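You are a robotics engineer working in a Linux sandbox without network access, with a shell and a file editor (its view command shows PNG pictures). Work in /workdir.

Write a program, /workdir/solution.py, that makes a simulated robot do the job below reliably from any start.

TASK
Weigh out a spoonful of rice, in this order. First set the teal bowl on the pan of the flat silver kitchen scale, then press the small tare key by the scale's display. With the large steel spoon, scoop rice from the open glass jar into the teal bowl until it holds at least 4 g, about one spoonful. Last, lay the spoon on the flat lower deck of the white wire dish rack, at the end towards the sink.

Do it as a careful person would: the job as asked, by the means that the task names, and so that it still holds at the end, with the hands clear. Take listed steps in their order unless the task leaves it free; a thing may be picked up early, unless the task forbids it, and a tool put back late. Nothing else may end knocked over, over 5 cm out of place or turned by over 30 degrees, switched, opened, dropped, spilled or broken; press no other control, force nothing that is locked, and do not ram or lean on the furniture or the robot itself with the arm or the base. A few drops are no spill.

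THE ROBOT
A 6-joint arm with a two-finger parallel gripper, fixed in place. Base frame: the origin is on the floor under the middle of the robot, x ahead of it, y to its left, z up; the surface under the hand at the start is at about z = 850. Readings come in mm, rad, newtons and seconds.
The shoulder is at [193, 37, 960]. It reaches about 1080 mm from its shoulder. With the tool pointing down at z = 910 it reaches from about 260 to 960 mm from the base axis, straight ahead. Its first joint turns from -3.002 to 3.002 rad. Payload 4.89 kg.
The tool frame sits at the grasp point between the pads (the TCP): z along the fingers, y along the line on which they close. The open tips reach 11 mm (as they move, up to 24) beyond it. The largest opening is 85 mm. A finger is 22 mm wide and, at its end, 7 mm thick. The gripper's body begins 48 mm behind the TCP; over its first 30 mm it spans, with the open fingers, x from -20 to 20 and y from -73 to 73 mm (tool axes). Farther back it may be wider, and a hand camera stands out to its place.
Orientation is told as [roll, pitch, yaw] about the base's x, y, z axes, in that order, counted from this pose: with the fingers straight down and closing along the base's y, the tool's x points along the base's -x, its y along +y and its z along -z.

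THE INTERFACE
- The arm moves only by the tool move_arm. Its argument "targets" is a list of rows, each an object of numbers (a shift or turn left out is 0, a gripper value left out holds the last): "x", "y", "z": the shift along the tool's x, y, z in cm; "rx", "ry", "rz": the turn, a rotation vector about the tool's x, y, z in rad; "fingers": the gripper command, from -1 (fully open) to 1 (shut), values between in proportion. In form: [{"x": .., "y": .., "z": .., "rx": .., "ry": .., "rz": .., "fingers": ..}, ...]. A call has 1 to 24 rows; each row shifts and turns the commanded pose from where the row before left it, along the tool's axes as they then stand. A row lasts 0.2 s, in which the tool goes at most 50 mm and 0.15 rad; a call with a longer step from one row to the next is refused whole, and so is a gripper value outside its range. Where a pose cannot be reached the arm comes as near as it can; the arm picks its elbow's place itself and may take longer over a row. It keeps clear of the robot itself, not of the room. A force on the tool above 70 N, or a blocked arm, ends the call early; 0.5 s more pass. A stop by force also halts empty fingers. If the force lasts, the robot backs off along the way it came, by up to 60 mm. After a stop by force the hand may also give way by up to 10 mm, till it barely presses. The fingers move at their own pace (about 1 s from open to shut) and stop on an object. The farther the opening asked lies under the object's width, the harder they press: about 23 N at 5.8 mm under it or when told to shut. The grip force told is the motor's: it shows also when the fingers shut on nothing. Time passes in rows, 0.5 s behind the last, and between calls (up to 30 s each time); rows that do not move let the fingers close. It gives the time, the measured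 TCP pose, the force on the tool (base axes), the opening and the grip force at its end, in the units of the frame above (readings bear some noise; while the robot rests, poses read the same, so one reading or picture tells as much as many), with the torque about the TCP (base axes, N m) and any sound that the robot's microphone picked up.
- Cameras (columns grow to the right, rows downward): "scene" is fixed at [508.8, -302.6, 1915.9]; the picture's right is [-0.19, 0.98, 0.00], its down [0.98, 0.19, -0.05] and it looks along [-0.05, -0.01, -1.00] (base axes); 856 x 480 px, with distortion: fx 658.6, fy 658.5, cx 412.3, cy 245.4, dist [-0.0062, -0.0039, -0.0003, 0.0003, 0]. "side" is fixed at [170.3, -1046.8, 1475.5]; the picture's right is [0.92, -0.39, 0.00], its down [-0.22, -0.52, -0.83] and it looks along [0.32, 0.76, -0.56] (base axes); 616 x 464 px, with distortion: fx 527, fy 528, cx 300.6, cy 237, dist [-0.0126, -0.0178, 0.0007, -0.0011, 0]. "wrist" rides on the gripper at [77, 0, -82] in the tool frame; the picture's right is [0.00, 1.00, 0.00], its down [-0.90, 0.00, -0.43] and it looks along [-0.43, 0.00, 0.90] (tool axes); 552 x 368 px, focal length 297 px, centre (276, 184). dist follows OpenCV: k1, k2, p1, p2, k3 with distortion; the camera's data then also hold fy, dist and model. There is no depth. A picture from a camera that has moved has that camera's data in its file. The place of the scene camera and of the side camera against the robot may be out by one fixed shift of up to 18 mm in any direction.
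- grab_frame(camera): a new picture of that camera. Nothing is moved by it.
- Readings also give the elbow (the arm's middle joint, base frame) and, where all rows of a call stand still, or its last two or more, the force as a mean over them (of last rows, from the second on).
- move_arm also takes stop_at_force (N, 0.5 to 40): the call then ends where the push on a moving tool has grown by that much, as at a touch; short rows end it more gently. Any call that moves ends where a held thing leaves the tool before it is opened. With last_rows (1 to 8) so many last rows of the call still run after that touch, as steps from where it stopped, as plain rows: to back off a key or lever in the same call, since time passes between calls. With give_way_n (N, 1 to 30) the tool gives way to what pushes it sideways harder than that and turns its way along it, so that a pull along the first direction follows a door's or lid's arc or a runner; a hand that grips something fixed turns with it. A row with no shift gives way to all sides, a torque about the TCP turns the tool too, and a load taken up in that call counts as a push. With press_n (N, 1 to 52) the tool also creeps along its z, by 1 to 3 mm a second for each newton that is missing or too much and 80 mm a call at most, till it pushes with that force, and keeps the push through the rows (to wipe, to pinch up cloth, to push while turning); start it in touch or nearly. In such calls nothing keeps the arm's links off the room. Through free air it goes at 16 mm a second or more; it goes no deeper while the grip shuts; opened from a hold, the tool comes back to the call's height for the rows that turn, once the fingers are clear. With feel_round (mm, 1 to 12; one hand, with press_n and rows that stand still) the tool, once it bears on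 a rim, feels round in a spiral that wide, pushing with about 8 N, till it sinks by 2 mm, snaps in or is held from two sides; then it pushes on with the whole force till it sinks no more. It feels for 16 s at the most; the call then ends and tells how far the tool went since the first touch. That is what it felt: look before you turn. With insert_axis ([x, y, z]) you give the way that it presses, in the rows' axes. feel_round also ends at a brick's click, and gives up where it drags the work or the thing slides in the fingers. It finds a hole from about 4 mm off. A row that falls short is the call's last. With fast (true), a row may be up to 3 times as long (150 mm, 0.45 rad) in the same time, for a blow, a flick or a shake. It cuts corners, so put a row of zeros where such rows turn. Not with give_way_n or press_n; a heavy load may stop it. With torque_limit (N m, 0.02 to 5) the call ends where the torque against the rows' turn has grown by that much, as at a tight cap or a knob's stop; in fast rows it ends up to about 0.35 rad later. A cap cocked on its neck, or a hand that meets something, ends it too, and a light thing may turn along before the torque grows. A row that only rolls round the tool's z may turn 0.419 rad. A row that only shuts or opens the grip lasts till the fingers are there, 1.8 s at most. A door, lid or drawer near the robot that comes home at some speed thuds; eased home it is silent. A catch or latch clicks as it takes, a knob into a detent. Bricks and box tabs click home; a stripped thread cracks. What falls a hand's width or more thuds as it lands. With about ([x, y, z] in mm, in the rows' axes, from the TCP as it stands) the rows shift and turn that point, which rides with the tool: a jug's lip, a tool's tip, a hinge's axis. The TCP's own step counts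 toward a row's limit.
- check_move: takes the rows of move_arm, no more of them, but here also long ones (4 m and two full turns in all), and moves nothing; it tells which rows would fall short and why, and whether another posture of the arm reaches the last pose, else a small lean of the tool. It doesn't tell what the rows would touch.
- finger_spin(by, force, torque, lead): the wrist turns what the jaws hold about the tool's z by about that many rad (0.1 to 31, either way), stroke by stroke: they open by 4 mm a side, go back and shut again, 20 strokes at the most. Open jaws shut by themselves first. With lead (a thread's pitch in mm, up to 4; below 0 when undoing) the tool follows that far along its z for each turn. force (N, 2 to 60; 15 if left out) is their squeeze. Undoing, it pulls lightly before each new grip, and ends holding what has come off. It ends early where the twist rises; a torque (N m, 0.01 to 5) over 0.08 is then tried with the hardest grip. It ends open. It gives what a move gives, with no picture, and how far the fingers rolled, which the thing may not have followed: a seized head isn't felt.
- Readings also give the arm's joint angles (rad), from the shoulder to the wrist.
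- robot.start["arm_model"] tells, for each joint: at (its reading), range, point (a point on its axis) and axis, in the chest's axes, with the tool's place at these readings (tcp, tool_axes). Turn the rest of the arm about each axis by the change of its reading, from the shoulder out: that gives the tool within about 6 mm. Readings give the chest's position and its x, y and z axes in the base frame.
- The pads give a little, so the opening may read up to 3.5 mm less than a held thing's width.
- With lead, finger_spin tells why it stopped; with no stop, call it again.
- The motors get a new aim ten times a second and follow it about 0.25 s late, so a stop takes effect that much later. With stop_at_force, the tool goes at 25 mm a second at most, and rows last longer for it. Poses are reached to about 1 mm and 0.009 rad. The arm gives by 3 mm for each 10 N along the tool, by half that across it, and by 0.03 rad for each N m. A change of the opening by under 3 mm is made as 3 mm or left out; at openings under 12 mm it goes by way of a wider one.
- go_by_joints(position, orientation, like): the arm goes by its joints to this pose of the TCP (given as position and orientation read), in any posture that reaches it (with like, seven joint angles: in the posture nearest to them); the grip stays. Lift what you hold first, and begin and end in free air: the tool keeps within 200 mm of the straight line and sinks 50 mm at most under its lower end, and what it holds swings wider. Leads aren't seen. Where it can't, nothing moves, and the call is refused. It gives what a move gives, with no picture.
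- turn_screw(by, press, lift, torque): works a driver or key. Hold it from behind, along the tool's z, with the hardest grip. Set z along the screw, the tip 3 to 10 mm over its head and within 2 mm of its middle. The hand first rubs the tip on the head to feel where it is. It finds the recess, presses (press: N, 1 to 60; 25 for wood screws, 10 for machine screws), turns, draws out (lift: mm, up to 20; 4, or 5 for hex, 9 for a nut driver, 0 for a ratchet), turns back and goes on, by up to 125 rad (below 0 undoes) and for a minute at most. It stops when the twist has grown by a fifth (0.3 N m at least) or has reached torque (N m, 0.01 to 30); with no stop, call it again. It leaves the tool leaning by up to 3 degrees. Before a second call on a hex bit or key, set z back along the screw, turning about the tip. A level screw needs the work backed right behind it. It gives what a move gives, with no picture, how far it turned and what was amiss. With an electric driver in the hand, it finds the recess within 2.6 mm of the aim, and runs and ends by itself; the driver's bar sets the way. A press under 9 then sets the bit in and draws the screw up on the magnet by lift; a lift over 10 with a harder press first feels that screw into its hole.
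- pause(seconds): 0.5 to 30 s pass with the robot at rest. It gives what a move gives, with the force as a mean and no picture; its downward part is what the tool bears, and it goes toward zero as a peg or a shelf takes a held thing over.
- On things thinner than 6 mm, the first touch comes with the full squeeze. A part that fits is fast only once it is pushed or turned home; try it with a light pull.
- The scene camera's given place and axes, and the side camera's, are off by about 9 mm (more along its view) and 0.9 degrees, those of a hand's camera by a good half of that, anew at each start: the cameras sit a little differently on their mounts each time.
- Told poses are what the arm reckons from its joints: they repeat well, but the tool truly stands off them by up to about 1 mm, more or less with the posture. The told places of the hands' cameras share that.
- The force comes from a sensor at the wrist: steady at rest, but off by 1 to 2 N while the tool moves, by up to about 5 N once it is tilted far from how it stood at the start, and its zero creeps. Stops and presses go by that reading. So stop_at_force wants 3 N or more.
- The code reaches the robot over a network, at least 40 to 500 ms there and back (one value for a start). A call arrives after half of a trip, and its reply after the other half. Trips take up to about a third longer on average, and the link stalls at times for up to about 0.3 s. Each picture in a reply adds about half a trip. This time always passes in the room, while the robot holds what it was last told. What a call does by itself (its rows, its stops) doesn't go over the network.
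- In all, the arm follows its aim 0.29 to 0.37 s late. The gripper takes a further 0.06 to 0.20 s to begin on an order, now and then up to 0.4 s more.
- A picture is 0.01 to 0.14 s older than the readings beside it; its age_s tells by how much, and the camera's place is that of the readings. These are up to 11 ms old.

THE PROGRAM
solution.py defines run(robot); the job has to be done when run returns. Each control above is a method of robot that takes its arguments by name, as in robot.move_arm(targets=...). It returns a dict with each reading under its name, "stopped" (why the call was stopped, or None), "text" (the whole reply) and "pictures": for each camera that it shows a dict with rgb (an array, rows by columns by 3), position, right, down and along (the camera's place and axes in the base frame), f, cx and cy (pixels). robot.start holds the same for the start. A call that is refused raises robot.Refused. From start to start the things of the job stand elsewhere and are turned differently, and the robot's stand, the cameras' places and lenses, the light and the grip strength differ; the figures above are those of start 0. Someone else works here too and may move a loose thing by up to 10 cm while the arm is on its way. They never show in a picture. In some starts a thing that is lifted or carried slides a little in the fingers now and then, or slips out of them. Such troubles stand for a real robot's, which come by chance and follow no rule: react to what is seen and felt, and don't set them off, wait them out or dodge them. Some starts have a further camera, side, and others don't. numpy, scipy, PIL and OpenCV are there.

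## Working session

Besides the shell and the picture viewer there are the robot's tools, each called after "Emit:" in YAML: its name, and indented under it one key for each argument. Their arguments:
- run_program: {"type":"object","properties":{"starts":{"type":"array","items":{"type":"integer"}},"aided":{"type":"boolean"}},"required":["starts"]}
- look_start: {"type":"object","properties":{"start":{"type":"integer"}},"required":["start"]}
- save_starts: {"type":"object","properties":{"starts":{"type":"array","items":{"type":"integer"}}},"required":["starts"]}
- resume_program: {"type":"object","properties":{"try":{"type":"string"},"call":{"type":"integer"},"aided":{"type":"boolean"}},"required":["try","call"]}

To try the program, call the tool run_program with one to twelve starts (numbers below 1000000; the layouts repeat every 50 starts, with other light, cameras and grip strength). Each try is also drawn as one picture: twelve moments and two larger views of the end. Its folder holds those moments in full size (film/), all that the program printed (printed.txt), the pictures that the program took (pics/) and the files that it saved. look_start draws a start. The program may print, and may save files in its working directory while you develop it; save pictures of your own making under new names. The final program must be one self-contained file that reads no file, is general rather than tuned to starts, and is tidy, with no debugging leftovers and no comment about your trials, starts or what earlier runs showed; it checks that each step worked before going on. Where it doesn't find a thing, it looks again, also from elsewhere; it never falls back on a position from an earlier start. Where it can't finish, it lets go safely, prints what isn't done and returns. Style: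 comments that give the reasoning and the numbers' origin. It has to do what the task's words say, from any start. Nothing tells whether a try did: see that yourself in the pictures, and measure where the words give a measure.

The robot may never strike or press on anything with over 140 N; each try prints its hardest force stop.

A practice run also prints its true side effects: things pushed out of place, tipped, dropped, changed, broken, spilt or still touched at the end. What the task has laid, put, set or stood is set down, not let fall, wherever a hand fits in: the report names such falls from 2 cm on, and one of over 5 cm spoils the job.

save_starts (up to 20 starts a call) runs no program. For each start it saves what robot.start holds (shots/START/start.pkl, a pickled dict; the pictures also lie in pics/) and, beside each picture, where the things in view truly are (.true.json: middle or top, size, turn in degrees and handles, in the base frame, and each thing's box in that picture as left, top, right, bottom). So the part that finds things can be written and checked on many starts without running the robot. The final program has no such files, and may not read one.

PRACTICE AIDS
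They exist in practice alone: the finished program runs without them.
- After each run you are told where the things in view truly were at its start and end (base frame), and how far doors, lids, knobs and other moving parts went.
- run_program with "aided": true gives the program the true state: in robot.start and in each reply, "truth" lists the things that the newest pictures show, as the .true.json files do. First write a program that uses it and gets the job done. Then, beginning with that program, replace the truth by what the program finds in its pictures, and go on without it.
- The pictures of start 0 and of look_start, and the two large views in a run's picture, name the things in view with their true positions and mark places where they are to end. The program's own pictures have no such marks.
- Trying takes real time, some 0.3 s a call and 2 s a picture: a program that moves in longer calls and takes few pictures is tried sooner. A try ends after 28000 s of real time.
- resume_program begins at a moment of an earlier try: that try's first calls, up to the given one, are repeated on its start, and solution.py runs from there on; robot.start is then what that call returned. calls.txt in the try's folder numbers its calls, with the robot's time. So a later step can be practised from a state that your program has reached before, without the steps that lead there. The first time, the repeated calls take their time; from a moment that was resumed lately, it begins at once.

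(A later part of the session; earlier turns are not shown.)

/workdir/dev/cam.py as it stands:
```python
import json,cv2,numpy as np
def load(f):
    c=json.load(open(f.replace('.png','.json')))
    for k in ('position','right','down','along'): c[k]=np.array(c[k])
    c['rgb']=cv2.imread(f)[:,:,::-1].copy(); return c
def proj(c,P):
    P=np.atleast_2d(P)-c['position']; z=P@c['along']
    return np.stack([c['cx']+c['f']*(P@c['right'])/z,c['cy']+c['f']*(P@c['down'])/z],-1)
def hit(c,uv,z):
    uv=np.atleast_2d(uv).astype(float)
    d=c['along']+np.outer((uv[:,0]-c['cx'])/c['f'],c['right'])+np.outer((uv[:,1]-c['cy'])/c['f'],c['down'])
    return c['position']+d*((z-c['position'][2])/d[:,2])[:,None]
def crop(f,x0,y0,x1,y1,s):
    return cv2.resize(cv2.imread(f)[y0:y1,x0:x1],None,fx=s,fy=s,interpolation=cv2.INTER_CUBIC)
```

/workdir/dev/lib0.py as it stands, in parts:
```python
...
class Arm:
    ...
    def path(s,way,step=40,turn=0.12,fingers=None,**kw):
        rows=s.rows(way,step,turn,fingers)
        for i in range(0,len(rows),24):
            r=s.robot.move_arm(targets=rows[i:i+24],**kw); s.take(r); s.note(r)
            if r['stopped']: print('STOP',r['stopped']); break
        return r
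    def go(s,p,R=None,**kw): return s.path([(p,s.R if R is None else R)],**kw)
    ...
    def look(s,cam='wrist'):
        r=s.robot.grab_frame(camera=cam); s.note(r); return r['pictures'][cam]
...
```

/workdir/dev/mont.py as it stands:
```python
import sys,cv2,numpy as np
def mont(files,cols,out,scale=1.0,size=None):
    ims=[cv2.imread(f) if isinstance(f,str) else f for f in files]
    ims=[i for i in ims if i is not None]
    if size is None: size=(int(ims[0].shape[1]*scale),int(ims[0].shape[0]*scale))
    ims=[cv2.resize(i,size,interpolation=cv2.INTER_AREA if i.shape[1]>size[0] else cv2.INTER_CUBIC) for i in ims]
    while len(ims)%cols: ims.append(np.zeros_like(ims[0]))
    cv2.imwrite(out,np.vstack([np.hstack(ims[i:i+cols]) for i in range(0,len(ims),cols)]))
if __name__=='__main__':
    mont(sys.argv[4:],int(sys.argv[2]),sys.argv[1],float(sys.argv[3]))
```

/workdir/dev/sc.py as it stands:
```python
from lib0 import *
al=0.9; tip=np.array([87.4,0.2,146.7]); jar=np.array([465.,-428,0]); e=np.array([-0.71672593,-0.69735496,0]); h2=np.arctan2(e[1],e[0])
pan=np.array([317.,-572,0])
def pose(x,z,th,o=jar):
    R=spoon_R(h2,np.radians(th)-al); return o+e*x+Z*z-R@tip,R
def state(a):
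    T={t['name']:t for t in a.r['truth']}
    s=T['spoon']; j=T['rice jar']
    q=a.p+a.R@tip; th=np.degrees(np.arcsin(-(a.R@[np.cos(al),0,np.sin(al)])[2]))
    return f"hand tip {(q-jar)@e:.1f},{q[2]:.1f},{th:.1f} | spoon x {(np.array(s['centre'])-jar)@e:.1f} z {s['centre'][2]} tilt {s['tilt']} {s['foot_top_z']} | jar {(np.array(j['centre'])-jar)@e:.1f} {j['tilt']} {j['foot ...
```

Emit:
resume_program:
  try: "runs/007_start0"
  call: 154
  aided: true

```text
start 0: the program ran to its end; ended at 232 s after 70 calls; force stops 0; side effects: spoon is still touched; spoon doesn't lie flat; picture: runs/008_start0/film.png
truly, at the start (base frame, mm): bowl middle [608.0, -102.0, 880.0], turned -50.0 degrees; kitchen scale pan top [317.0, -572.0, 868.0], turned -129.0 degrees; kitchen scale tare button middle [202.0, -549.0, 869.0], slid to -0.0 (shut 0.0, open 2.0); spoon middle [417.0, -266.0, 853.0], turned 67.0 degrees; rice jar middle [458.0, -431.0, 924.0], turned 37.0 degrees; dish rack top [703.0, -566.0, 901.0], turned -129.0 degrees; kitchen scale middle [303.0, -561.0, 859.0], turned -129.0 degrees
truly, at the end (base frame, mm): bowl middle [317.0, -572.0, 898.0], turned -48.0 degrees; kitchen scale pan top [317.0, -572.0, 868.0], turned -129.0 degrees; kitchen scale tare button middle [202.0, -549.0, 869.0], slid to -0.0 (shut 0.0, open 2.0); spoon middle [516.0, -379.0, 1046.0], turned -135.0 degrees; rice jar middle [465.0, -428.0, 924.0], turned 28.0 degrees; dish rack top [703.0, -566.0, 901.0], turned -129.0 degrees; lid middle [584.0, -390.0, 858.0], turned 141.0 degrees; dish rack middle [663.0, -663.0, 988.0], turned -129.0 degrees; kitchen scale middle [303.0, -561.0, 859.0], turned -129.0 degrees; cutlery cup middle [799.0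, -629.0, 948.0], turned -129.0 degrees; drip tray middle [663.0, -663.0, 869.0], turned -129.0 degrees
truly, parts that move: kitchen scale tare button slides from 0 (shut) to 2 (open) mm: -0 at the start, -0 to -0 on the way, -0 at the end; hob power key slides from 0 (shut) to 2 (open) mm: -0 at the start, -0 to -0 on the way, -0 at the end; back ring key slides from 0 (shut) to 2 (open) mm: -0 at the start, -0 to -0 on the way, -0 at the end
jar 0.0 0 [850.0, 998.0] F 0.6 -0.2
far wall at 988
22 988 60 hand tip 21.6,987.7,60.0 | spoon x -28.3 z 1068.0 tilt 65 [981.0, 1155.0] | jar 0.0 0 [850.0, 998.0] F 0.1 -0.4
26 988 60 hand tip 26.6,988.4,59.9 | spoon x -24.1 z 1069.0 tilt 65 [982.0, 1156.0] | jar 0.0 0 [850.0, 998.0] F -0.3 -0.8
28 988 60 hand tip 28.3,988.0,59.9 | spoon x -22.6 z 1069.0 tilt 65 [982.0, 1155.0] | jar 0.0 0 [850.0, 998.0] F -0.1 -0.3
30 988 60 hand tip 29.8,987.9,59.9 | spoon x -20.5 z 1069.0 tilt 65 [982.0, 1155.0] | jar 0.0 0 [850.0, 998.0] F -0.2 -0.2
32 988 60 hand tip 30.8,987.2,60.4 | spoon x -19.1 z 1068.0 tilt 65 [981.0, 1156.0] | jar 0.0 0 [850.0, 998.0] F -0.1 0.1
34 988 60 hand tip 34.6,988.7,60.0 | spoon x -15.6 z 1069.0 tilt 65 [982.0, 1156.0] | jar 0.0 0 [850.0, 998.0] F -0.1 0.0
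36 988 60 hand tip 35.5,987.2,60.0 | spoon x -14.9 z 1068.0 tilt 65 [981.0, 1155.0] | jar 0.0 0 [850.0, 998.0] F -0.3 -0.4
38 988 60 hand tip 38.0,988.3,59.9 | spoon x -12.0 z 1069.0 tilt 65 [982.0, 1156.0] | jar 0.0 0 [850.0, 998.0] F -0.6 -0.5
22 988 60 hand tip 22.3,988.3,59.9 | spoon x -28.3 z 1069.0 tilt 65 [982.0, 1156.0] | jar 0.0 0 [850.0, 998.0] F 0.2 0.7
near rim
22 970 50 hand tip 23.0,970.4,49.7 | spoon x -41.7 z 1041.0 tilt 55 [962.0, 1120.0] | jar 0.0 0 [850.0, 998.0] F -0.1 -0.3
6 970 50 hand tip 6.0,970.5,49.8 | spoon x -57.3 z 1041.0 tilt 55 [962.0, 1120.0] | jar 0.0 0 [850.0, 998.0] F 0.5 0.1
2 970 50 hand tip 1.4,969.5,50.2 | spoon x -60.1 z 1042.0 tilt 53 [964.0, 1119.0] | jar 0.0 0 [850.0, 998.0] F 1.1 0.0
0 970 50 hand tip 0.0,969.7,50.2 | spoon x -60.8 z 1042.0 tilt 52 [965.0, 1119.0] | jar 0.0 0 [850.0, 998.0] F 1.3 -0.1
-2 970 50 hand tip -2.7,969.7,50.2 | spoon x -62.9 z 1043.0 tilt 51 [967.0, 1119.0] | jar 0.0 0 [850.0, 998.0] F 0.8 -0.3
-4 970 50 hand tip -3.5,970.5,49.7 | spoon x -64.4 z 1043.0 tilt 51 [968.0, 1119.0] | jar 0.0 0 [850.0, 998.0] F 0.8 -0.3
-6 970 50 hand tip -5.0,970.1,49.8 | spoon x -65.1 z 1043.0 tilt 50 [969.0, 1118.0] | jar 0.0 0 [850.0, 998.0] F 1.8 0.0
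-8 970 50 hand tip -8.7,969.6,50.2 | spoon x -66.5 z 1045.0 tilt 49 [971.0, 1118.0] | jar 0.0 0 [850.0, 998.0] F 1.6 0.5
-10 970 50 hand tip -10.7,969.4,50.2 | spoon x -67.9 z 1045.0 tilt 48 [973.0, 1117.0] | jar 0.0 0 [850.0, 998.0] F 0.9 0.3
-12 970 50 hand tip -11.5,970.4,50.0 | spoon x -69.3 z 1046.0 tilt 48 [974.0, 1118.0] | jar 0.0 0 [850.0, 998.0] F 0.6 -0.3
-14 970 50 hand tip -13.3,971.0,49.4 | spoon x -70.7 z 1046.0 tilt 47 [975.0, 1117.0] | jar 0.0 0 [850.0, 998.0] F 0.6 0.0
```

```bash
cd /workdir; cat runs/008_start0/printed.txt
```

```text
5 990 65 hand tip 5.5,990.3,64.7 | spoon x -32.5 z 1077.0 tilt 65 [991.0, 1164.0] | jar 0.0 0 [850.0, 998.0] F -0.4 -0.1
15 945 65 hand tip 14.4,944.1,65.2 | spoon x -23.3 z 1031.0 tilt 65 [944.0, 1118.0] | jar 0.0 0 [850.0, 998.0] F -0.0 0.1
far wall at 940
25 940 65 hand tip 24.8,940.0,65.1 | spoon x -12.7 z 1027.0 tilt 65 [940.0, 1114.0] | jar 0.0 0 [850.0, 998.0] F -0.4 0.1
30 940 65 hand tip 29.4,939.4,65.1 | spoon x -8.5 z 1026.0 tilt 65 [939.0, 1113.0] | jar 0.0 0 [850.0, 998.0] F -0.2 0.4
32 940 65 hand tip 32.3,940.6,64.8 | spoon x -5.7 z 1027.0 tilt 65 [941.0, 1114.0] | jar 0.0 0 [850.0, 998.0] F -0.5 0.0
34 940 65 hand tip 34.7,939.5,64.8 | spoon x -4.2 z 1026.0 tilt 65 [940.0, 1113.0] | jar 0.0 0 [850.0, 998.0] F -0.1 0.5
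36 940 65 hand tip 34.3,939.8,65.5 | spoon x -2.8 z 1027.0 tilt 65 [940.0, 1114.0] | jar 0.0 0 [850.0, 998.0] F -0.4 -0.2
38 940 65 hand tip 38.5,940.3,64.9 | spoon x -1.4 z 1027.0 tilt 66 [939.0, 1114.0] | jar 0.0 0 [850.0, 998.0] F -0.5 0.2
40 940 65 hand tip 39.7,940.2,64.9 | spoon x -0.7 z 1026.0 tilt 67 [938.0, 1114.0] | jar 0.0 0 [850.0, 998.0] F -0.6 -0.2
42 940 65 hand tip 43.0,940.1,64.9 | spoon x 1.4 z 1025.0 tilt 68 [937.0, 1114.0] | jar 0.0 0 [850.0, 998.0] F -0.7 0.5
44 940 65 hand tip 42.3,939.8,65.2 | spoon x 1.4 z 1025.0 tilt 68 [936.0, 1114.0] | jar 0.0 0 [850.0, 998.0] F -0.4 0.0
25 940 65 hand tip 25.9,940.6,64.9 | spoon x -15.6 z 1026.0 tilt 68 [937.0, 1115.0] | jar 0.0 0 [850.0, 998.0] F -0.2 0.0
far wall at 955
22 955 60 hand tip 21.8,955.0,60.0 | spoon x -26.9 z 1037.0 tilt 63 [951.0, 1122.0] | jar 0.0 0 [850.0, 998.0] F 0.1 0.1
26 955 60 hand tip 26.1,954.7,60.0 | spoon x -22.6 z 1036.0 tilt 63 [950.0, 1122.0] | jar 0.0 0 [850.0, 998.0] F -0.1 -0.2
28 955 60 hand tip 28.6,955.3,60.0 | spoon x -19.8 z 1037.0 tilt 63 [951.0, 1122.0] | jar 0.0 0 [850.0, 998.0] F -0.4 -0.3
30 955 60 hand tip 30.0,955.2,60.0 | spoon x -18.4 z 1037.0 tilt 63 [951.0, 1122.0] | jar 0.0 0 [850.0, 998.0] F -0.1 0.0
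32 955 60 hand tip 31.4,955.0,60.0 | spoon x -17.0 z 1036.0 tilt 63 [951.0, 1122.0] | jar 0.0 0 [850.0, 998.0] F -0.2 -0.5
34 955 60 hand tip 34.1,954.8,60.0 | spoon x -14.1 z 1036.0 tilt 63 [951.0, 1122.0] | jar 0.0 0 [850.0, 998.0] F -0.6 0.2
36 955 60 hand tip 36.2,954.8,60.0 | spoon x -12.7 z 1036.0 tilt 63 [950.0, 1122.0] | jar 0.0 0 [850.0, 998.0] F -0.1 -0.1
38 955 60 hand tip 37.7,954.6,60.0 | spoon x -11.3 z 1036.0 tilt 63 [950.0, 1122.0] | jar 0.0 0 [850.0, 998.0] F -0.1 -0.3
22 955 60 hand tip 22.2,955.7,60.0 | spoon x -26.2 z 1037.0 tilt 63 [952.0, 1123.0] | jar 0.0 0 [850.0, 998.0] F 0.8 -0.6
far wall at 965
22 965 60 hand tip 22.5,964.4,60.0 | spoon x -26.2 z 1046.0 tilt 63 [960.0, 1131.0] | jar 0.0 0 [850.0, 998.0] F 0.4 -0.1
26 965 60 hand tip 25.7,965.0,60.0 | spoon x -23.3 z 1047.0 tilt 63 [961.0, 1132.0] | jar 0.0 0 [850.0, 998.0] F 0.5 -0.2
28 965 60 hand tip 28.0,965.1,60.0 | spoon x -20.5 z 1046.0 tilt 63 [961.0, 1132.0] | jar 0.0 0 [850.0, 998.0] F -0.2 -0.4
30 965 60 hand tip 29.6,964.9,60.0 | spoon x -19.1 z 1046.0 tilt 63 [961.0, 1132.0] | jar 0.0 0 [850.0, 998.0] F 0.1 -0.6
32 965 60 hand tip 32.7,965.8,59.9 | spoon x -16.3 z 1047.0 tilt 63 [962.0, 1133.0] | jar 0.0 0 [850.0, 998.0] F 0.1 0.1
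34 965 60 hand tip 34.6,964.5,60.0 | spoon x -14.1 z 1046.0 tilt 63 [960.0, 1131.0] | jar 0.0 0 [850.0, 998.0] F -0.0 0.3
36 965 60 hand tip 35.6,964.9,60.0 | spoon x -13.4 z 1046.0 tilt 63 [961.0, 1132.0] | jar 0.0 0 [850.0, 998.0] F 0.0 -0.4
38 965 60 hand tip 37.4,965.7,60.0 | spoon x -12.0 z 1047.0 tilt 64 [961.0, 1133.0] | jar 0.0 0 [850.0, 998.0] F -0.3 -0.3
22 965 60 hand tip 22.5,964.2,60.0 | spoon x -26.9 z 1045.0 tilt 64 [959.0, 1131.0] | jar 0.0 0 [850.0, 998.0] F 0.1 0.1
far wall at 972
22 972 60 hand tip 21.8,972.0,60.0 | spoon x -27.6 z 1053.0 tilt 64 [967.0, 1139.0] | jar 0.0 0 [850.0, 998.0] F -0.2 -0.6
26 972 60 hand tip 26.6,972.0,60.0 | spoon x -22.6 z 1053.0 tilt 64 [967.0, 1139.0] | jar 0.0 0 [850.0, 998.0] F -0.2 -0.4
28 972 60 hand tip 27.9,972.6,60.0 | spoon x -21.9 z 1054.0 tilt 64 [967.0, 1140.0] | jar 0.0 0 [850.0, 998.0] F -0.1 -0.6
30 972 60 hand tip 29.7,971.3,60.0 | spoon x -19.8 z 1052.0 tilt 64 [966.0, 1138.0] | jar 0.0 0 [850.0, 998.0] F -0.4 -0.6
32 972 60 hand tip 31.1,971.7,60.4 | spoon x -17.7 z 1053.0 tilt 64 [967.0, 1140.0] | jar 0.0 0 [850.0, 998.0] F -0.4 -0.2
34 972 60 hand tip 34.0,972.3,59.9 | spoon x -15.6 z 1053.0 tilt 64 [967.0, 1139.0] | jar 0.0 0 [850.0, 998.0] F -0.4 0.0
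36 972 60 hand tip 36.4,972.0,59.9 | spoon x -13.4 z 1053.0 tilt 64 [967.0, 1139.0] | jar 0.0 0 [850.0, 998.0] F -0.5 -0.2
38 972 60 hand tip 38.3,971.7,60.0 | spoon x -12.0 z 1052.0 tilt 65 [966.0, 1139.0] | jar 0.0 0 [850.0, 998.0] F -0.9 -0.4
22 972 60 hand tip 22.2,972.2,59.9 | spoon x -28.3 z 1053.0 tilt 64 [966.0, 1140.0] | jar 0.0 0 [850.0, 998.0] F 0.1 0.0
far wall at 980
22 980 60 hand tip 21.1,980.3,60.3 | spoon x -29.0 z 1061.0 tilt 65 [974.0, 1148.0] | jar 0.0 0 [850.0, 998.0] F 0.1 -0.4
26 980 60 hand tip 26.5,979.3,59.9 | spoon x -24.0 z 1060.0 tilt 64 [973.0, 1147.0] | jar 0.0 0 [850.0, 998.0] F -0.1 0.0
28 980 60 hand tip 28.6,980.3,59.9 | spoon x -21.9 z 1061.0 tilt 64 [974.0, 1148.0] | jar 0.0 0 [850.0, 998.0] F 0.4 -0.2
30 980 60 hand tip 30.4,980.1,59.9 | spoon x -19.8 z 1061.0 tilt 64 [974.0, 1148.0] | jar 0.0 0 [850.0, 998.0] F 0.2 -0.1
32 980 60 hand tip 31.2,980.3,60.4 | spoon x -18.4 z 1061.0 tilt 65 [974.0, 1148.0] | jar 0.0 0 [850.0, 998.0] F -0.2 -0.1
34 980 60 hand tip 33.9,979.6,60.0 | spoon x -16.3 z 1060.0 tilt 65 [974.0, 1147.0] | jar 0.0 0 [850.0, 998.0] F 0.1 0.0
36 980 60 hand tip 35.8,979.7,60.0 | spoon x -14.2 z 1060.0 tilt 65 [974.0, 1147.0] | jar 0.0 0 [850.0, 998.0] F -0.9 -0.1
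38 980 60 hand tip 38.2,980.2,60.0 | spoon x -12.0 z 1061.0 tilt 65 [974.0, 1148.0] | jar 0.0 0 [850.0, 998.0] F 0.0 -0.3
22 980 60 hand tip 22.3,980.6,59.9 | spoon x -27.6 z 1061.0 tilt 65 [974.0, 1148.0] | jar 0.0 0 [850.0, 998.0] F 0.6 -0.2
far wall at 988
22 988 60 hand tip 21.6,987.7,60.0 | spoon x -28.3 z 1068.0 tilt 65 [981.0, 1155.0] | jar 0.0 0 [850.0, 998.0] F 0.1 -0.4
26 988 60 hand tip 26.6,988.4,59.9 | spoon x -24.1 z 1069.0 tilt 65 [982.0, 1156.0] | jar 0.0 0 [850.0, 998.0] F -0.3 -0.8
28 988 60 hand tip 28.3,988.0,59.9 | spoon x -22.6 z 1069.0 tilt 65 [982.0, 1155.0] | jar 0.0 0 [850.0, 998.0] F -0.1 -0.3
30 988 60 hand tip 29.8,987.9,59.9 | spoon x -20.5 z 1069.0 tilt 65 [982.0, 1155.0] | jar 0.0 0 [850.0, 998.0] F -0.2 -0.2
32 988 60 hand tip 30.8,987.2,60.4 | spoon x -19.1 z 1068.0 tilt 65 [981.0, 1156.0] | jar 0.0 0 [850.0, 998.0] F -0.1 0.1
34 988 60 hand tip 34.6,988.7,60.0 | spoon x -15.6 z 1069.0 tilt 65 [982.0, 1156.0] | jar 0.0 0 [850.0, 998.0] F -0.1 0.0
36 988 60 hand tip 35.5,987.2,60.0 | spoon x -14.9 z 1068.0 tilt 65 [981.0, 1155.0] | jar 0.0 0 [850.0, 998.0] F -0.3 -0.4
38 988 60 hand tip 38.0,988.3,59.9 | spoon x -12.0 z 1069.0 tilt 65 [982.0, 1156.0] | jar 0.0 0 [850.0, 998.0] F -0.6 -0.5
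22 988 60 hand tip 22.3,988.3,59.9 | spoon x -28.3 z 1069.0 tilt 65 [982.0, 1156.0] | jar 0.0 0 [850.0, 998.0] F 0.2 0.7
near rim
22 970 50 hand tip 23.0,970.4,49.7 | spoon x -41.7 z 1041.0 tilt 55 [962.0, 1120.0] | jar 0.0 0 [850.0, 998.0] F -0.1 -0.3
6 970 50 hand tip 6.0,970.5,49.8 | spoon x -57.3 z 1041.0 tilt 55 [962.0, 1120.0] | jar 0.0 0 [850.0, 998.0] F 0.5 0.1
2 970 50 hand tip 1.4,969.5,50.2 | spoon x -60.1 z 1042.0 tilt 53 [964.0, 1119.0] | jar 0.0 0 [850.0, 998.0] F 1.1 0.0
0 970 50 hand tip 0.0,969.7,50.2 | spoon x -60.8 z 1042.0 tilt 52 [965.0, 1119.0] | jar 0.0 0 [850.0, 998.0] F 1.3 -0.1
-2 970 50 hand tip -2.7,969.7,50.2 | spoon x -62.9 z 1043.0 tilt 51 [967.0, 1119.0] | jar 0.0 0 [850.0, 998.0] F 0.8 -0.3
-4 970 50 hand tip -3.5,970.5,49.7 | spoon x -64.4 z 1043.0 tilt 51 [968.0, 1119.0] | jar 0.0 0 [850.0, 998.0] F 0.8 -0.3
-6 970 50 hand tip -5.0,970.1,49.8 | spoon x -65.1 z 1043.0 tilt 50 [969.0, 1118.0] | jar 0.0 0 [850.0, 998.0] F 1.8 0.0
-8 970 50 hand tip -8.7,969.6,50.2 | spoon x -66.5 z 1045.0 tilt 49 [971.0, 1118.0] | jar 0.0 0 [850.0, 998.0] F 1.6 0.5
-10 970 50 hand tip -10.7,969.4,50.2 | spoon x -67.9 z 1045.0 tilt 48 [973.0, 1117.0] | jar 0.0 0 [850.0, 998.0] F 0.9 0.3
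-12 970 50 hand tip -11.5,970.4,50.0 | spoon x -69.3 z 1046.0 tilt 48 [974.0, 1118.0] | jar 0.0 0 [850.0, 998.0] F 0.6 -0.3
-14 970 50 hand tip -13.3,971.0,49.4 | spoon x -70.7 z 1046.0 tilt 47 [975.0, 1117.0] | jar 0.0 0 [850.0, 998.0] F 0.6 0.0
```

```bash
cd /workdir; cat >> dev/sc.py <<'E'
tip=np.array([92.1,0.2,143.0])
def theta(x,z,piv=-29.0):
    dx,dz=x-piv,998-z
    return np.degrees(np.arctan2(dz,dx)+np.arcsin(6/np.hypot(dx,dz)))
def pour(a,show=True):
    a.go(*pose(29,1018,0),step=5,turn=0.05)
    if show: a.look()
    a.go(*pose(10,1018,0,pan),step=15,turn=0.05)
    a.path([pose(12,985,12,pan),pose(12,950,25,pan),pose(8,920,40,pan),pose(0,905,60,pan),pose(-5,905,75,pan)],step=6,turn=0.05)
    a.robot.pause(seconds=0.5)
    a.go(*pose(0,1020,65,pan),step=20)
    c=a.look(); print([t for t in a.r['truth'] if t['name'] in('bowl',)])
E
cat > solution.py <<'E'
import sys,os
sys.path.insert(0,'/workdir/dev')
from sc import *
def run(robot):
    a=Arm(robot); T=a.truth
    def step(x,z,th=None,look=True):
        if th is None: th=theta(x,z)
        a.go(*pose(x,z,th),step=4,turn=0.04); print(x,z,round(th),state(a))
        if look: a.look()
    step(5,1005,72,0); step(5,940,72,0); step(8,925,70,0); step(18,905,66); step(30,893,None)
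    for x,z in [(37,900),(38,915),(38,925),(38,935),(37,948),(31,960),(29,970),(29,980),(29,992),(29,1005)]: step(x,z)
    pour(a); a.look('side'); a.look('scene')
E
```

```text
(no output)
```

Emit:
resume_program:
  try: "runs/007_start0"
  call: 154
  aided: true

```text
start 0: the program ran to its end; ended at 204 s after 37 calls; force stops 0; side effects: spoon is still touched; spoon doesn't lie flat; picture: runs/009_start0/film.png
truly, at the start (base frame, mm): bowl middle [608.0, -102.0, 880.0], turned -50.0 degrees; kitchen scale pan top [317.0, -572.0, 868.0], turned -129.0 degrees; kitchen scale tare button middle [202.0, -549.0, 869.0], slid to -0.0 (shut 0.0, open 2.0); spoon middle [417.0, -266.0, 853.0], turned 67.0 degrees; rice jar middle [458.0, -431.0, 924.0], turned 37.0 degrees; dish rack top [703.0, -566.0, 901.0], turned -129.0 degrees; kitchen scale middle [303.0, -561.0, 859.0], turned -129.0 degrees
truly, at the end (base frame, mm): bowl middle [317.0, -572.0, 898.0], turned -48.0 degrees; kitchen scale pan top [317.0, -572.0, 868.0], turned -129.0 degrees; kitchen scale tare button middle [202.0, -549.0, 869.0], slid to -0.0 (shut 0.0, open 2.0); spoon middle [348.0, -542.0, 1105.0], turned -136.0 degrees; rice jar middle [465.0, -428.0, 924.0], turned 28.0 degrees; dish rack top [703.0, -566.0, 901.0], turned -129.0 degrees; kitchen scale middle [303.0, -561.0, 859.0], turned -129.0 degrees; lid middle [584.0, -390.0, 858.0], turned 141.0 degrees; dish rack middle [663.0, -663.0, 988.0], turned -129.0 degrees
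truly, parts that move: kitchen scale tare button slides from 0 (shut) to 2 (open) mm: -0 at the start, -0 to -0 on the way, -0 at the end; hob power key slides from 0 (shut) to 2 (open) mm: -0 at the start, -0 to -0 on the way, -0 at the end; tap spout turns from -28 (shut) to 28 (open) degrees: 0 at the start, 0 to 0 on the way, 0 at the end; back ring key slides from 0 (shut) to 2 (open) mm: -0 at the start, -0 to -0 on the way, -0 at the end; front ring key slides from 0 (shut) to 2 (open) mm: -0 at the start, -0 to -0 on the way, -0 at the end
5 1005 72 hand tip 4.9,1005.0,72.2 | spoon x -27.6 z 1094.0 tilt 72 [1003.0, 1185.0] | jar 0.0 0 [850.0, 998.0] F -0.5 0.9
5 940 72 hand tip 4.1,939.9,72.2 | spoon x -28.3 z 1029.0 tilt 72 [938.0, 1120.0] | jar 0.0 0 [850.0, 998.0] F -0.9 0.0
8 925 70 hand tip 8.2,925.3,69.7 | spoon x -28.3 z 1013.0 tilt 69 [923.0, 1103.0] | jar 0.0 0 [850.0, 998.0] F -0.1 0.5
18 905 66 hand tip 18.4,905.3,66.0 | spoon x -23.3 z 990.0 tilt 66 [903.0, 1078.0] | jar 0.0 0 [850.0, 998.0] F -0.4 1.8
30 893 64 hand tip 28.8,892.1,63.9 | spoon x -17.0 z 976.0 tilt 64 [889.0, 1062.0] | jar 0.0 0 [850.0, 998.0] F -2.0 2.6
37 900 59 hand tip 37.5,900.8,58.8 | spoon x -18.4 z 978.0 tilt 63 [893.0, 1063.0] | jar -0.7 0 [850.0, 999.0] F 1.1 1.2
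38 915 54 hand tip 38.7,914.9,54.1 | spoon x -25.5 z 986.0 tilt 60 [903.0, 1069.0] | jar -2.1 2 [850.0, 1001.0] F 1.6 0.1
38 925 51 hand tip 38.1,924.9,50.9 | spoon x -29.7 z 993.0 tilt 56 [912.0, 1073.0] | jar -3.5 2 [849.0, 1001.0] F 0.9 0.1
38 935 47 hand tip 37.9,935.1,47.2 | spoon x -33.9 z 998.0 tilt 53 [921.0, 1075.0] | jar -3.5 3 [849.0, 1002.0] F 1.6 0.4
37 948 41 hand tip 37.4,948.5,41.0 | spoon x -37.5 z 1007.0 tilt 42 [942.0, 1073.0] | jar 0.0 0 [850.0, 998.0] F 1.6 -0.2
31 960 37 hand tip 30.0,959.0,37.6 | spoon x -46.7 z 1014.0 tilt 37 [954.0, 1073.0] | jar 0.0 0 [850.0, 998.0] F 1.0 0.3
29 970 31 hand tip 29.1,970.4,30.9 | spoon x -54.5 z 1016.0 tilt 31 [965.0, 1067.0] | jar 0.0 0 [850.0, 998.0] F 0.4 -0.4
29 980 23 hand tip 29.8,980.5,22.7 | spoon x -59.4 z 1014.0 tilt 22 [976.0, 1053.0] | jar 0.0 0 [850.0, 998.0] F 1.0 -1.3
29 992 12 hand tip 28.1,991.9,12.0 | spoon x -65.1 z 1009.0 tilt 11 [987.0, 1030.0] | jar 0.0 0 [850.0, 998.0] F 1.1 -2.0
29 1005 -1 hand tip 29.0,1005.4,-1.3 | spoon x -65.8 z 1001.0 tilt 2 [994.0, 1008.0] | jar 0.0 0 [850.0, 998.0] F 0.1 -3.2
[{'name': 'bowl', 'centre': [317.0, -572.0, 898.0], 'size': [136.0, 133.0, 59.0], 'yaw': -48.0, 'tilt': 0, 'foot_top_z': [868.0, 927.0]}]
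```

```bash
cd /workdir; cat > dev/show.py <<'E'
import sys,glob; sys.path.insert(0,'dev')
from cam import *; from mont import mont
run=sorted(glob.glob('runs/%03d_*'%int(sys.argv[1])))[0]; n=int(sys.argv[2])
fs=sorted(glob.glob(run+'/pics/*wrist.png'))[-n:]
mont([crop(f,190,0,350,130,2.9) for f in fs],4,'dev/m1.png')
E
cat runs/009_start0/printed.txt; python3 dev/show.py 9 14; python3 dev/mont.py dev/m2.png 2 1.3 $(ls runs/009_start0/pics/*.png | tail -n 4)
```

```text
5 1005 72 hand tip 4.9,1005.0,72.2 | spoon x -27.6 z 1094.0 tilt 72 [1003.0, 1185.0] | jar 0.0 0 [850.0, 998.0] F -0.5 0.9
5 940 72 hand tip 4.1,939.9,72.2 | spoon x -28.3 z 1029.0 tilt 72 [938.0, 1120.0] | jar 0.0 0 [850.0, 998.0] F -0.9 0.0
8 925 70 hand tip 8.2,925.3,69.7 | spoon x -28.3 z 1013.0 tilt 69 [923.0, 1103.0] | jar 0.0 0 [850.0, 998.0] F -0.1 0.5
18 905 66 hand tip 18.4,905.3,66.0 | spoon x -23.3 z 990.0 tilt 66 [903.0, 1078.0] | jar 0.0 0 [850.0, 998.0] F -0.4 1.8
30 893 64 hand tip 28.8,892.1,63.9 | spoon x -17.0 z 976.0 tilt 64 [889.0, 1062.0] | jar 0.0 0 [850.0, 998.0] F -2.0 2.6
37 900 59 hand tip 37.5,900.8,58.8 | spoon x -18.4 z 978.0 tilt 63 [893.0, 1063.0] | jar -0.7 0 [850.0, 999.0] F 1.1 1.2
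38 915 54 hand tip 38.7,914.9,54.1 | spoon x -25.5 z 986.0 tilt 60 [903.0, 1069.0] | jar -2.1 2 [850.0, 1001.0] F 1.6 0.1
38 925 51 hand tip 38.1,924.9,50.9 | spoon x -29.7 z 993.0 tilt 56 [912.0, 1073.0] | jar -3.5 2 [849.0, 1001.0] F 0.9 0.1
38 935 47 hand tip 37.9,935.1,47.2 | spoon x -33.9 z 998.0 tilt 53 [921.0, 1075.0] | jar -3.5 3 [849.0, 1002.0] F 1.6 0.4
37 948 41 hand tip 37.4,948.5,41.0 | spoon x -37.5 z 1007.0 tilt 42 [942.0, 1073.0] | jar 0.0 0 [850.0, 998.0] F 1.6 -0.2
31 960 37 hand tip 30.0,959.0,37.6 | spoon x -46.7 z 1014.0 tilt 37 [954.0, 1073.0] | jar 0.0 0 [850.0, 998.0] F 1.0 0.3
29 970 31 hand tip 29.1,970.4,30.9 | spoon x -54.5 z 1016.0 tilt 31 [965.0, 1067.0] | jar 0.0 0 [850.0, 998.0] F 0.4 -0.4
29 980 23 hand tip 29.8,980.5,22.7 | spoon x -59.4 z 1014.0 tilt 22 [976.0, 1053.0] | jar 0.0 0 [850.0, 998.0] F 1.0 -1.3
29 992 12 hand tip 28.1,991.9,12.0 | spoon x -65.1 z 1009.0 tilt 11 [987.0, 1030.0] | jar 0.0 0 [850.0, 998.0] F 1.1 -2.0
29 1005 -1 hand tip 29.0,1005.4,-1.3 | spoon x -65.8 z 1001.0 tilt 2 [994.0, 1008.0] | jar 0.0 0 [850.0, 998.0] F 0.1 -3.2
[{'name': 'bowl', 'centre': [317.0, -572.0, 898.0], 'size': [136.0, 133.0, 59.0], 'yaw': -48.0, 'tilt': 0, 'foot_top_z': [868.0, 927.0]}]
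```

View /workdir/dev/m1.png

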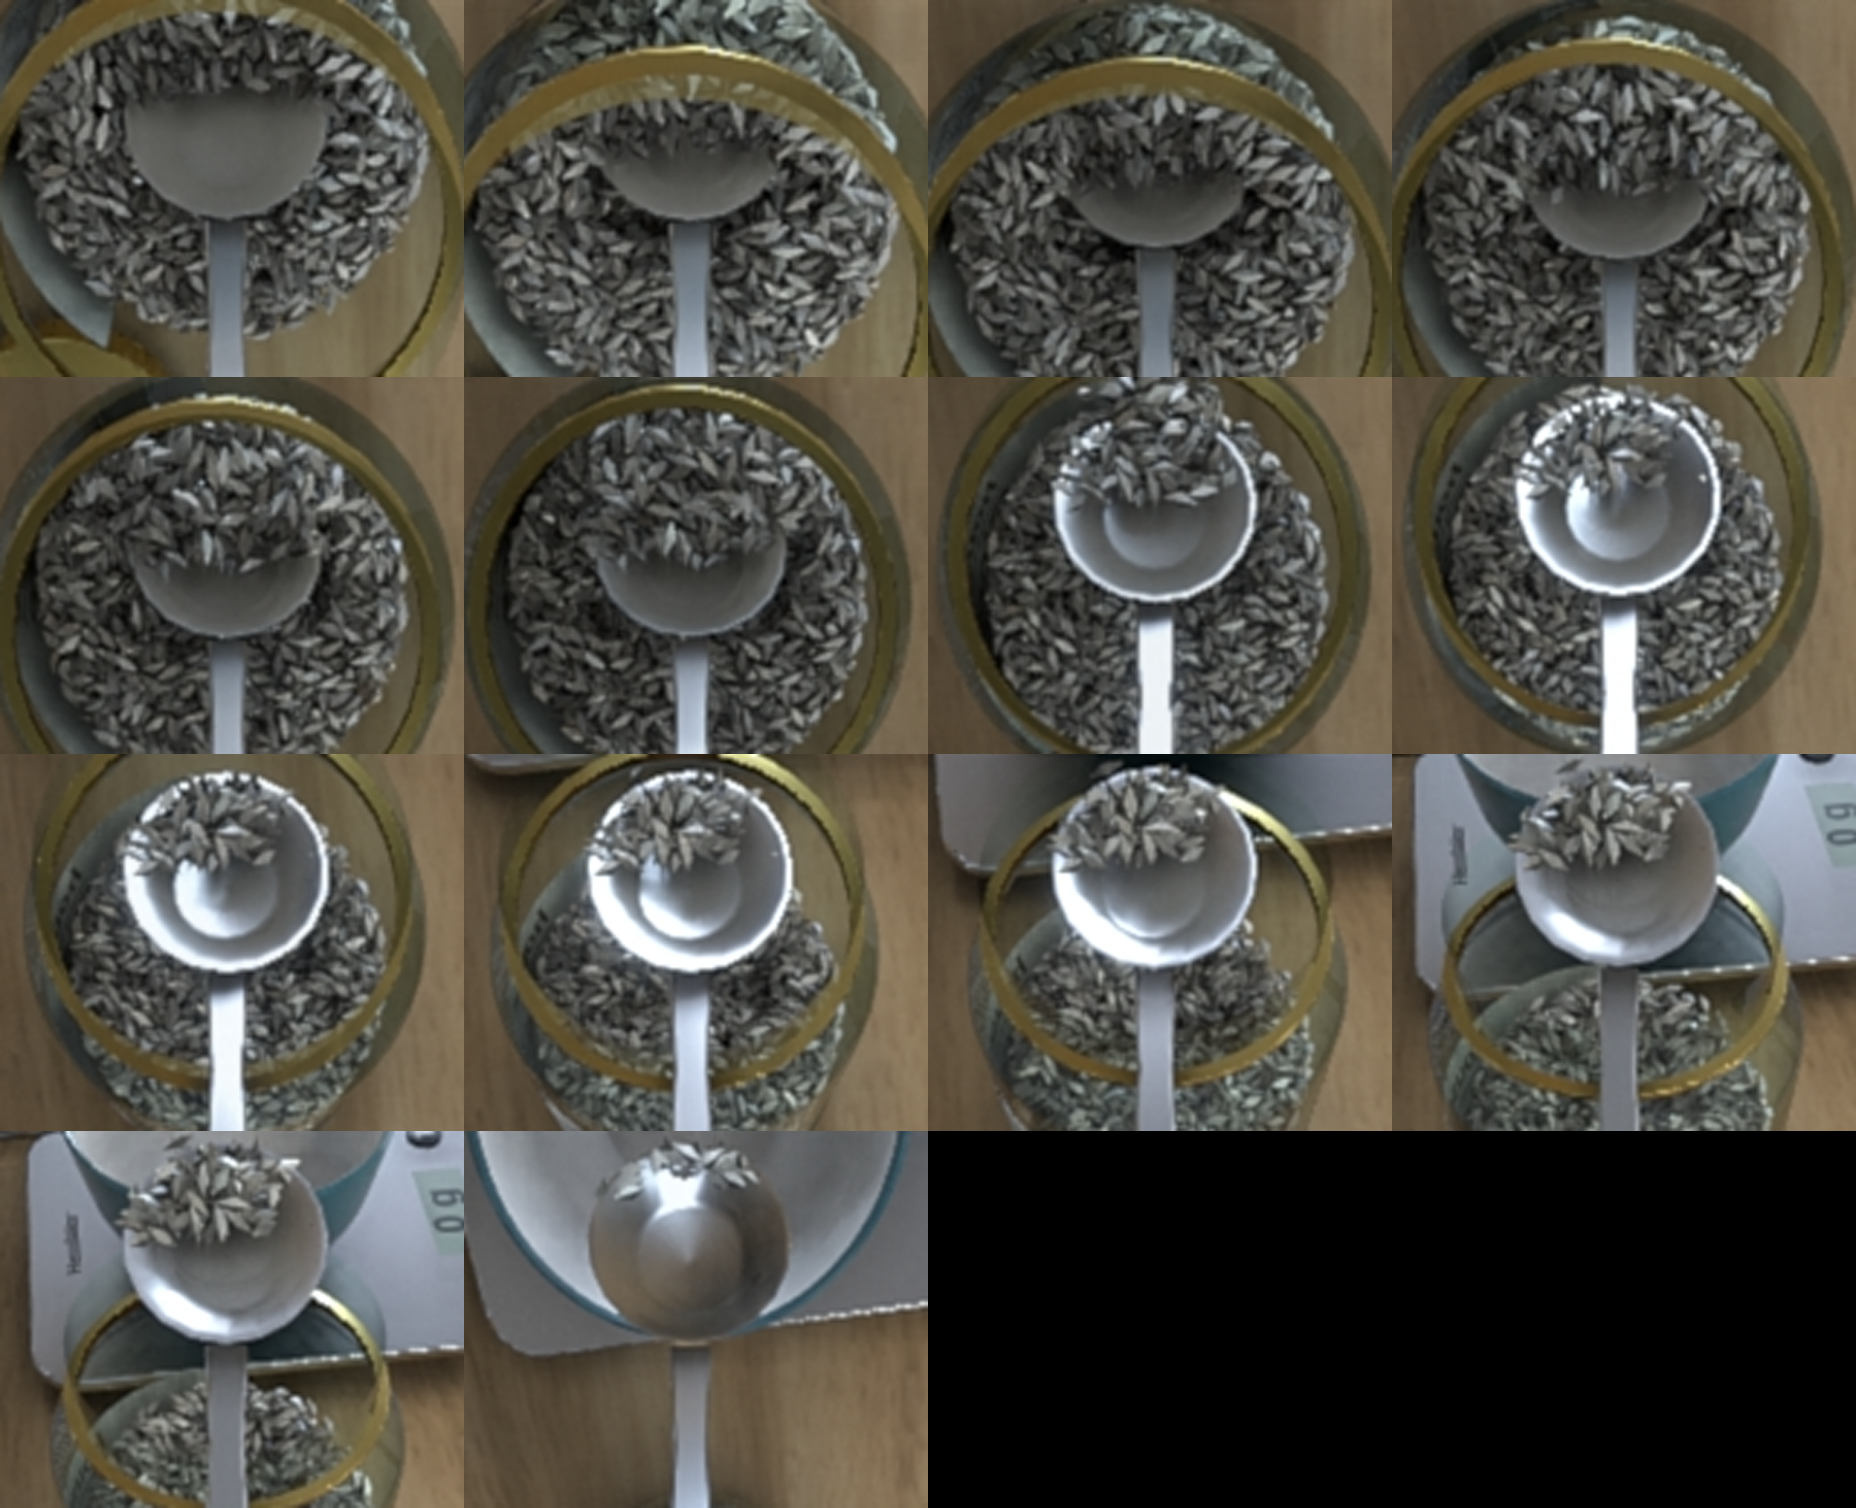

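View /workdir/dev/m2.png

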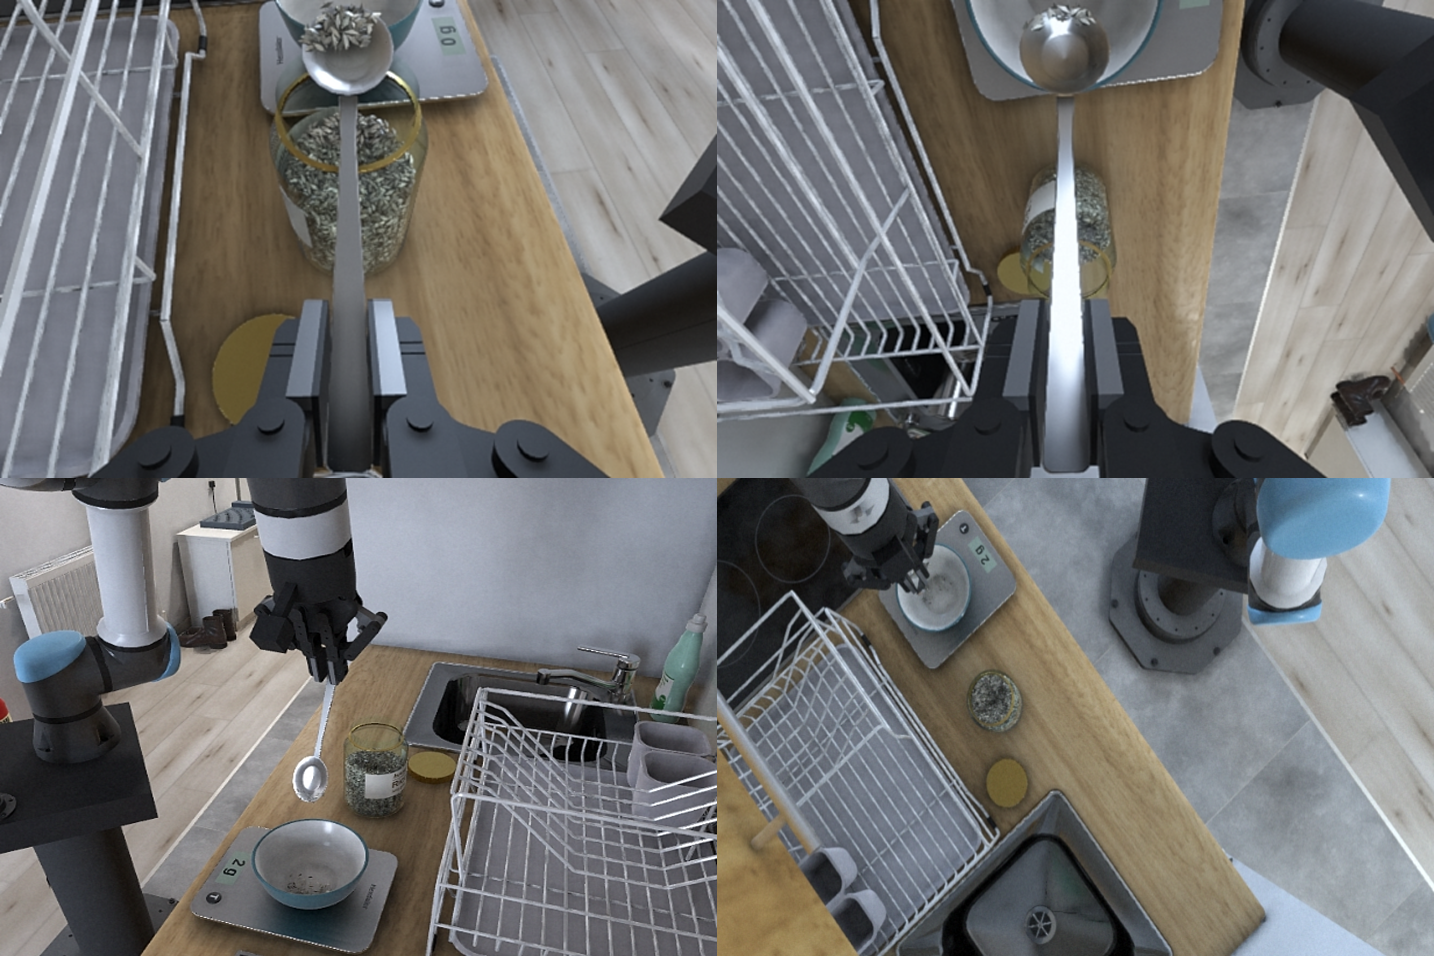

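```bash
cd /workdir; cat >> dev/sc.py <<'E'
import sc as _sc
def retip(a):
    # in-hand pose from the truth
    global tip,al
    s=[t for t in a.r['truth'] if t['name']=='spoon'][0]
    lo,hi=s['foot_top_z']; th=np.radians(s['tilt'])
    th_hand=np.arcsin(-(a.R@[1,0,0])[2])
    al=th-th_hand
    d=e*np.cos(th)-Z*np.sin(th); n=e*np.sin(th)+Z*np.cos(th)
    tip=a.R.T@(np.array(s['centre'])+94.5*d+3*n-a.p); tip[1]=0.2
    print('retip',np.round(tip,1),round(al,3))
def pour(a):
    a.go(*pose(27,1018,0),step=5,turn=0.05)
    a.look()
    a.go(*pose(10,1018,0,pan),step=15,turn=0.05)
    a.path([pose(12,985,12,pan),pose(12,950,25,pan),pose(8,920,40,pan),pose(0,905,60,pan),pose(-5,905,80,pan),pose(-5,905,100,pan)],step=8,turn=0.08)
    a.robot.pause(seconds=0.5)
    a.go(*pose(0,1020,65,pan),step=20)
    a.look(); a.look('side')
    a.go(*pose(5,1020,65),step=30)
    retip(a)
def scoop(a,pts,**kw):
    for p in pts:
        x,z=p[:2]; th=p[2] if len(p)>2 else theta(x,z)
        a.go(*pose(x,z,th),**(kw or dict(step=4,turn=0.04))); print(x,z,round(th),state(a))
E
cat > solution.py <<'E'
import sys,os
sys.path.insert(0,'/workdir/dev')
from sc import *
def run(robot):
    a=Arm(robot); T=a.truth
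    out=[(36,946),(28,958),(27,970),(27,980),(27,992),(27,1007)]
    for pts in ([(5,1005,70),(5,935,70),(14,920,62),(30,912),(38,918),(38,932)],
                [(5,1005,70),(5,935,70),(14,920,62),(30,912),(38,918),(38,932)],
                [(0,1005,75),(-8,930,78),(-2,912,76),(15,908),(30,912),(38,920),(38,932)],
                [(0,1005,75),(-8,930,78),(-2,912,76),(15,908),(30,912),(38,920),(38,932)]):
        scoop(a,pts+out); pour(a)
E
cat > dev/show.py <<'E'
import sys,glob; sys.path.insert(0,'dev')
from cam import *; from mont import mont
run=sorted(glob.glob('runs/%03d_*'%int(sys.argv[1])))[0]; n=int(sys.argv[2])
fs=sorted(glob.glob(run+'/pics/*.png'))[-n:]
mont([crop(f,190,0,350,130,2) if 'wrist' in f else crop(f,160,335,320,465,2) for f in fs],6,'dev/m1.png',size=(300,244))
E
```

```text
(no output)
```

Emit:
resume_program:
  try: "runs/007_start0"
  call: 154
  aided: true

```text
start 0: the program ran to its end; ended at 327 s after 90 calls; force stops 0; side effects: spoon is still touched; spoon doesn't lie flat; picture: runs/010_start0/film.png
truly, at the start (base frame, mm): bowl middle [608.0, -102.0, 880.0], turned -50.0 degrees; kitchen scale pan top [317.0, -572.0, 868.0], turned -129.0 degrees; kitchen scale tare button middle [202.0, -549.0, 869.0], slid to -0.0 (shut 0.0, open 2.0); spoon middle [417.0, -266.0, 853.0], turned 67.0 degrees; rice jar middle [458.0, -431.0, 924.0], turned 37.0 degrees; dish rack top [703.0, -566.0, 901.0], turned -129.0 degrees; kitchen scale middle [303.0, -561.0, 859.0], turned -129.0 degrees
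truly, at the end (base frame, mm): bowl middle [317.0, -572.0, 898.0], turned -48.0 degrees; kitchen scale pan top [317.0, -572.0, 868.0], turned -129.0 degrees; kitchen scale tare button middle [202.0, -549.0, 869.0], slid to -0.0 (shut 0.0, open 2.0); spoon middle [491.0, -402.0, 1106.0], turned -135.0 degrees; rice jar middle [466.0, -428.0, 924.0], turned 29.0 degrees; dish rack top [703.0, -566.0, 901.0], turned -129.0 degrees; lid middle [584.0, -390.0, 858.0], turned 141.0 degrees; kitchen scale middle [303.0, -561.0, 859.0], turned -129.0 degrees; dish rack middle [663.0, -663.0, 988.0], turned -129.0 degrees; drip tray middle [663.0, -663.0, 869.0], turned -129.0 degrees; cutlery cup middle [799.0, -629.0, 948.0], turned -129.0 degrees
truly, parts that move: kitchen scale tare button slides from 0 (shut) to 2 (open) mm: -0 at the start, -0 to -0 on the way, -0 at the end; tap spout turns from -28 (shut) to 28 (open) degrees: 0 at the start, 0 to 0 on the way, 0 at the end; hob power key slides from 0 (shut) to 2 (open) mm: -0 at the start, -0 to -0 on the way, -0 at the end; back ring key slides from 0 (shut) to 2 (open) mm: -0 at the start, -0 to -0 on the way, -0 at the end; front ring key slides from 0 (shut) to 2 (open) mm: -0 at the start, -0 to -0 on the way, -0 at the end
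0,930.9,48.3 | spoon x -39.6 z 991.0 tilt 61 [907.0, 1076.0] | jar -7.8 6 [848.0, 1006.0] F 1.1 0.2
36 946 43 hand tip 36.1,946.9,42.7 | spoon x -47.4 z 999.0 tilt 56 [919.0, 1080.0] | jar -9.9 7 [848.0, 1007.0] F 1.3 0.4
28 958 40 hand tip 27.4,957.2,40.3 | spoon x -58.0 z 1006.0 tilt 53 [929.0, 1084.0] | jar -12.0 9 [847.0, 1009.0] F 1.8 0.4
27 970 32 hand tip 27.0,969.5,32.0 | spoon x -55.1 z 1017.0 tilt 32 [965.0, 1070.0] | jar 0.0 0 [850.0, 998.0] F 1.1 -0.7
27 980 24 hand tip 26.7,981.2,23.7 | spoon x -61.5 z 1017.0 tilt 24 [976.0, 1057.0] | jar -0.7 0 [850.0, 998.0] F 0.8 -1.6
27 992 12 hand tip 27.0,993.4,11.7 | spoon x -66.5 z 1010.0 tilt 12 [987.0, 1032.0] | jar -0.7 0 [850.0, 998.0] F 0.6 -1.8
27 1007 -3 hand tip 26.8,1005.4,-2.8 | spoon x -67.9 z 999.0 tilt 4 [990.0, 1008.0] | jar -0.7 0 [850.0, 998.0] F 0.8 -1.5
retip [ 95.9   0.2 140. ] 0.862
0 1005 75 hand tip 1.5,1004.8,74.9 | spoon x -26.2 z 1096.0 tilt 75 [1003.0, 1188.0] | jar -0.7 0 [850.0, 998.0] F -0.5 0.3
-8 930 78 hand tip -7.3,930.6,77.7 | spoon x -31.1 z 1023.0 tilt 78 [929.0, 1116.0] | jar -0.7 0 [850.0, 998.0] F -0.4 0.3
-2 912 76 hand tip -2.0,912.5,76.2 | spoon x -28.3 z 1004.0 tilt 77 [911.0, 1097.0] | jar -0.7 0 [850.0, 998.0] F -0.8 0.5
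15 908 67 hand tip 15.9,907.6,67.1 | spoon x -26.2 z 993.0 tilt 70 [904.0, 1083.0] | jar -0.7 0 [850.0, 998.0] F 0.1 1.6
30 912 59 hand tip 28.9,911.9,59.2 | spoon x -28.3 z 989.0 tilt 66 [901.0, 1077.0] | jar -2.1 2 [850.0, 1001.0] F 0.2 2.1
38 920 53 hand tip 37.9,920.5,52.5 | spoon x -32.5 z 988.0 tilt 64 [901.0, 1074.0] | jar -5.0 4 [849.0, 1003.0] F 0.3 1.5
38 932 48 hand tip 38.1,931.5,48.3 | spoon x -39.6 z 992.0 tilt 62 [907.0, 1077.0] | jar -7.8 6 [848.0, 1006.0] F 1.2 0.2
36 946 43 hand tip 36.5,946.3,42.6 | spoon x -48.1 z 998.0 tilt 57 [917.0, 1079.0] | jar -9.9 7 [847.0, 1008.0] F 0.2 -0.3
28 958 40 hand tip 26.6,957.7,40.3 | spoon x -58.7 z 1007.0 tilt 54 [928.0, 1085.0] | jar -12.7 9 [847.0, 1010.0] F 1.8 0.1
27 970 32 hand tip 28.1,969.2,32.1 | spoon x -62.2 z 1007.0 tilt 44 [939.0, 1075.0] | jar -12.7 9 [847.0, 1010.0] F 1.4 -0.2
27 980 24 hand tip 25.0,978.7,24.1 | spoon x -62.2 z 1016.0 tilt 23 [976.0, 1056.0] | jar -0.7 0 [850.0, 998.0] F 0.1 -1.1
27 992 12 hand tip 28.0,993.3,11.8 | spoon x -65.8 z 1011.0 tilt 11 [991.0, 1032.0] | jar -0.7 0 [850.0, 998.0] F 0.8 -1.6
27 1007 -3 hand tip 27.1,1007.2,-3.1 | spoon x -67.2 z 1001.0 tilt 4 [991.0, 1010.0] | jar -0.7 0 [850.0, 998.0] F 0.4 -2.8
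retip [ 98.1   0.2 137.9] 0.845
```

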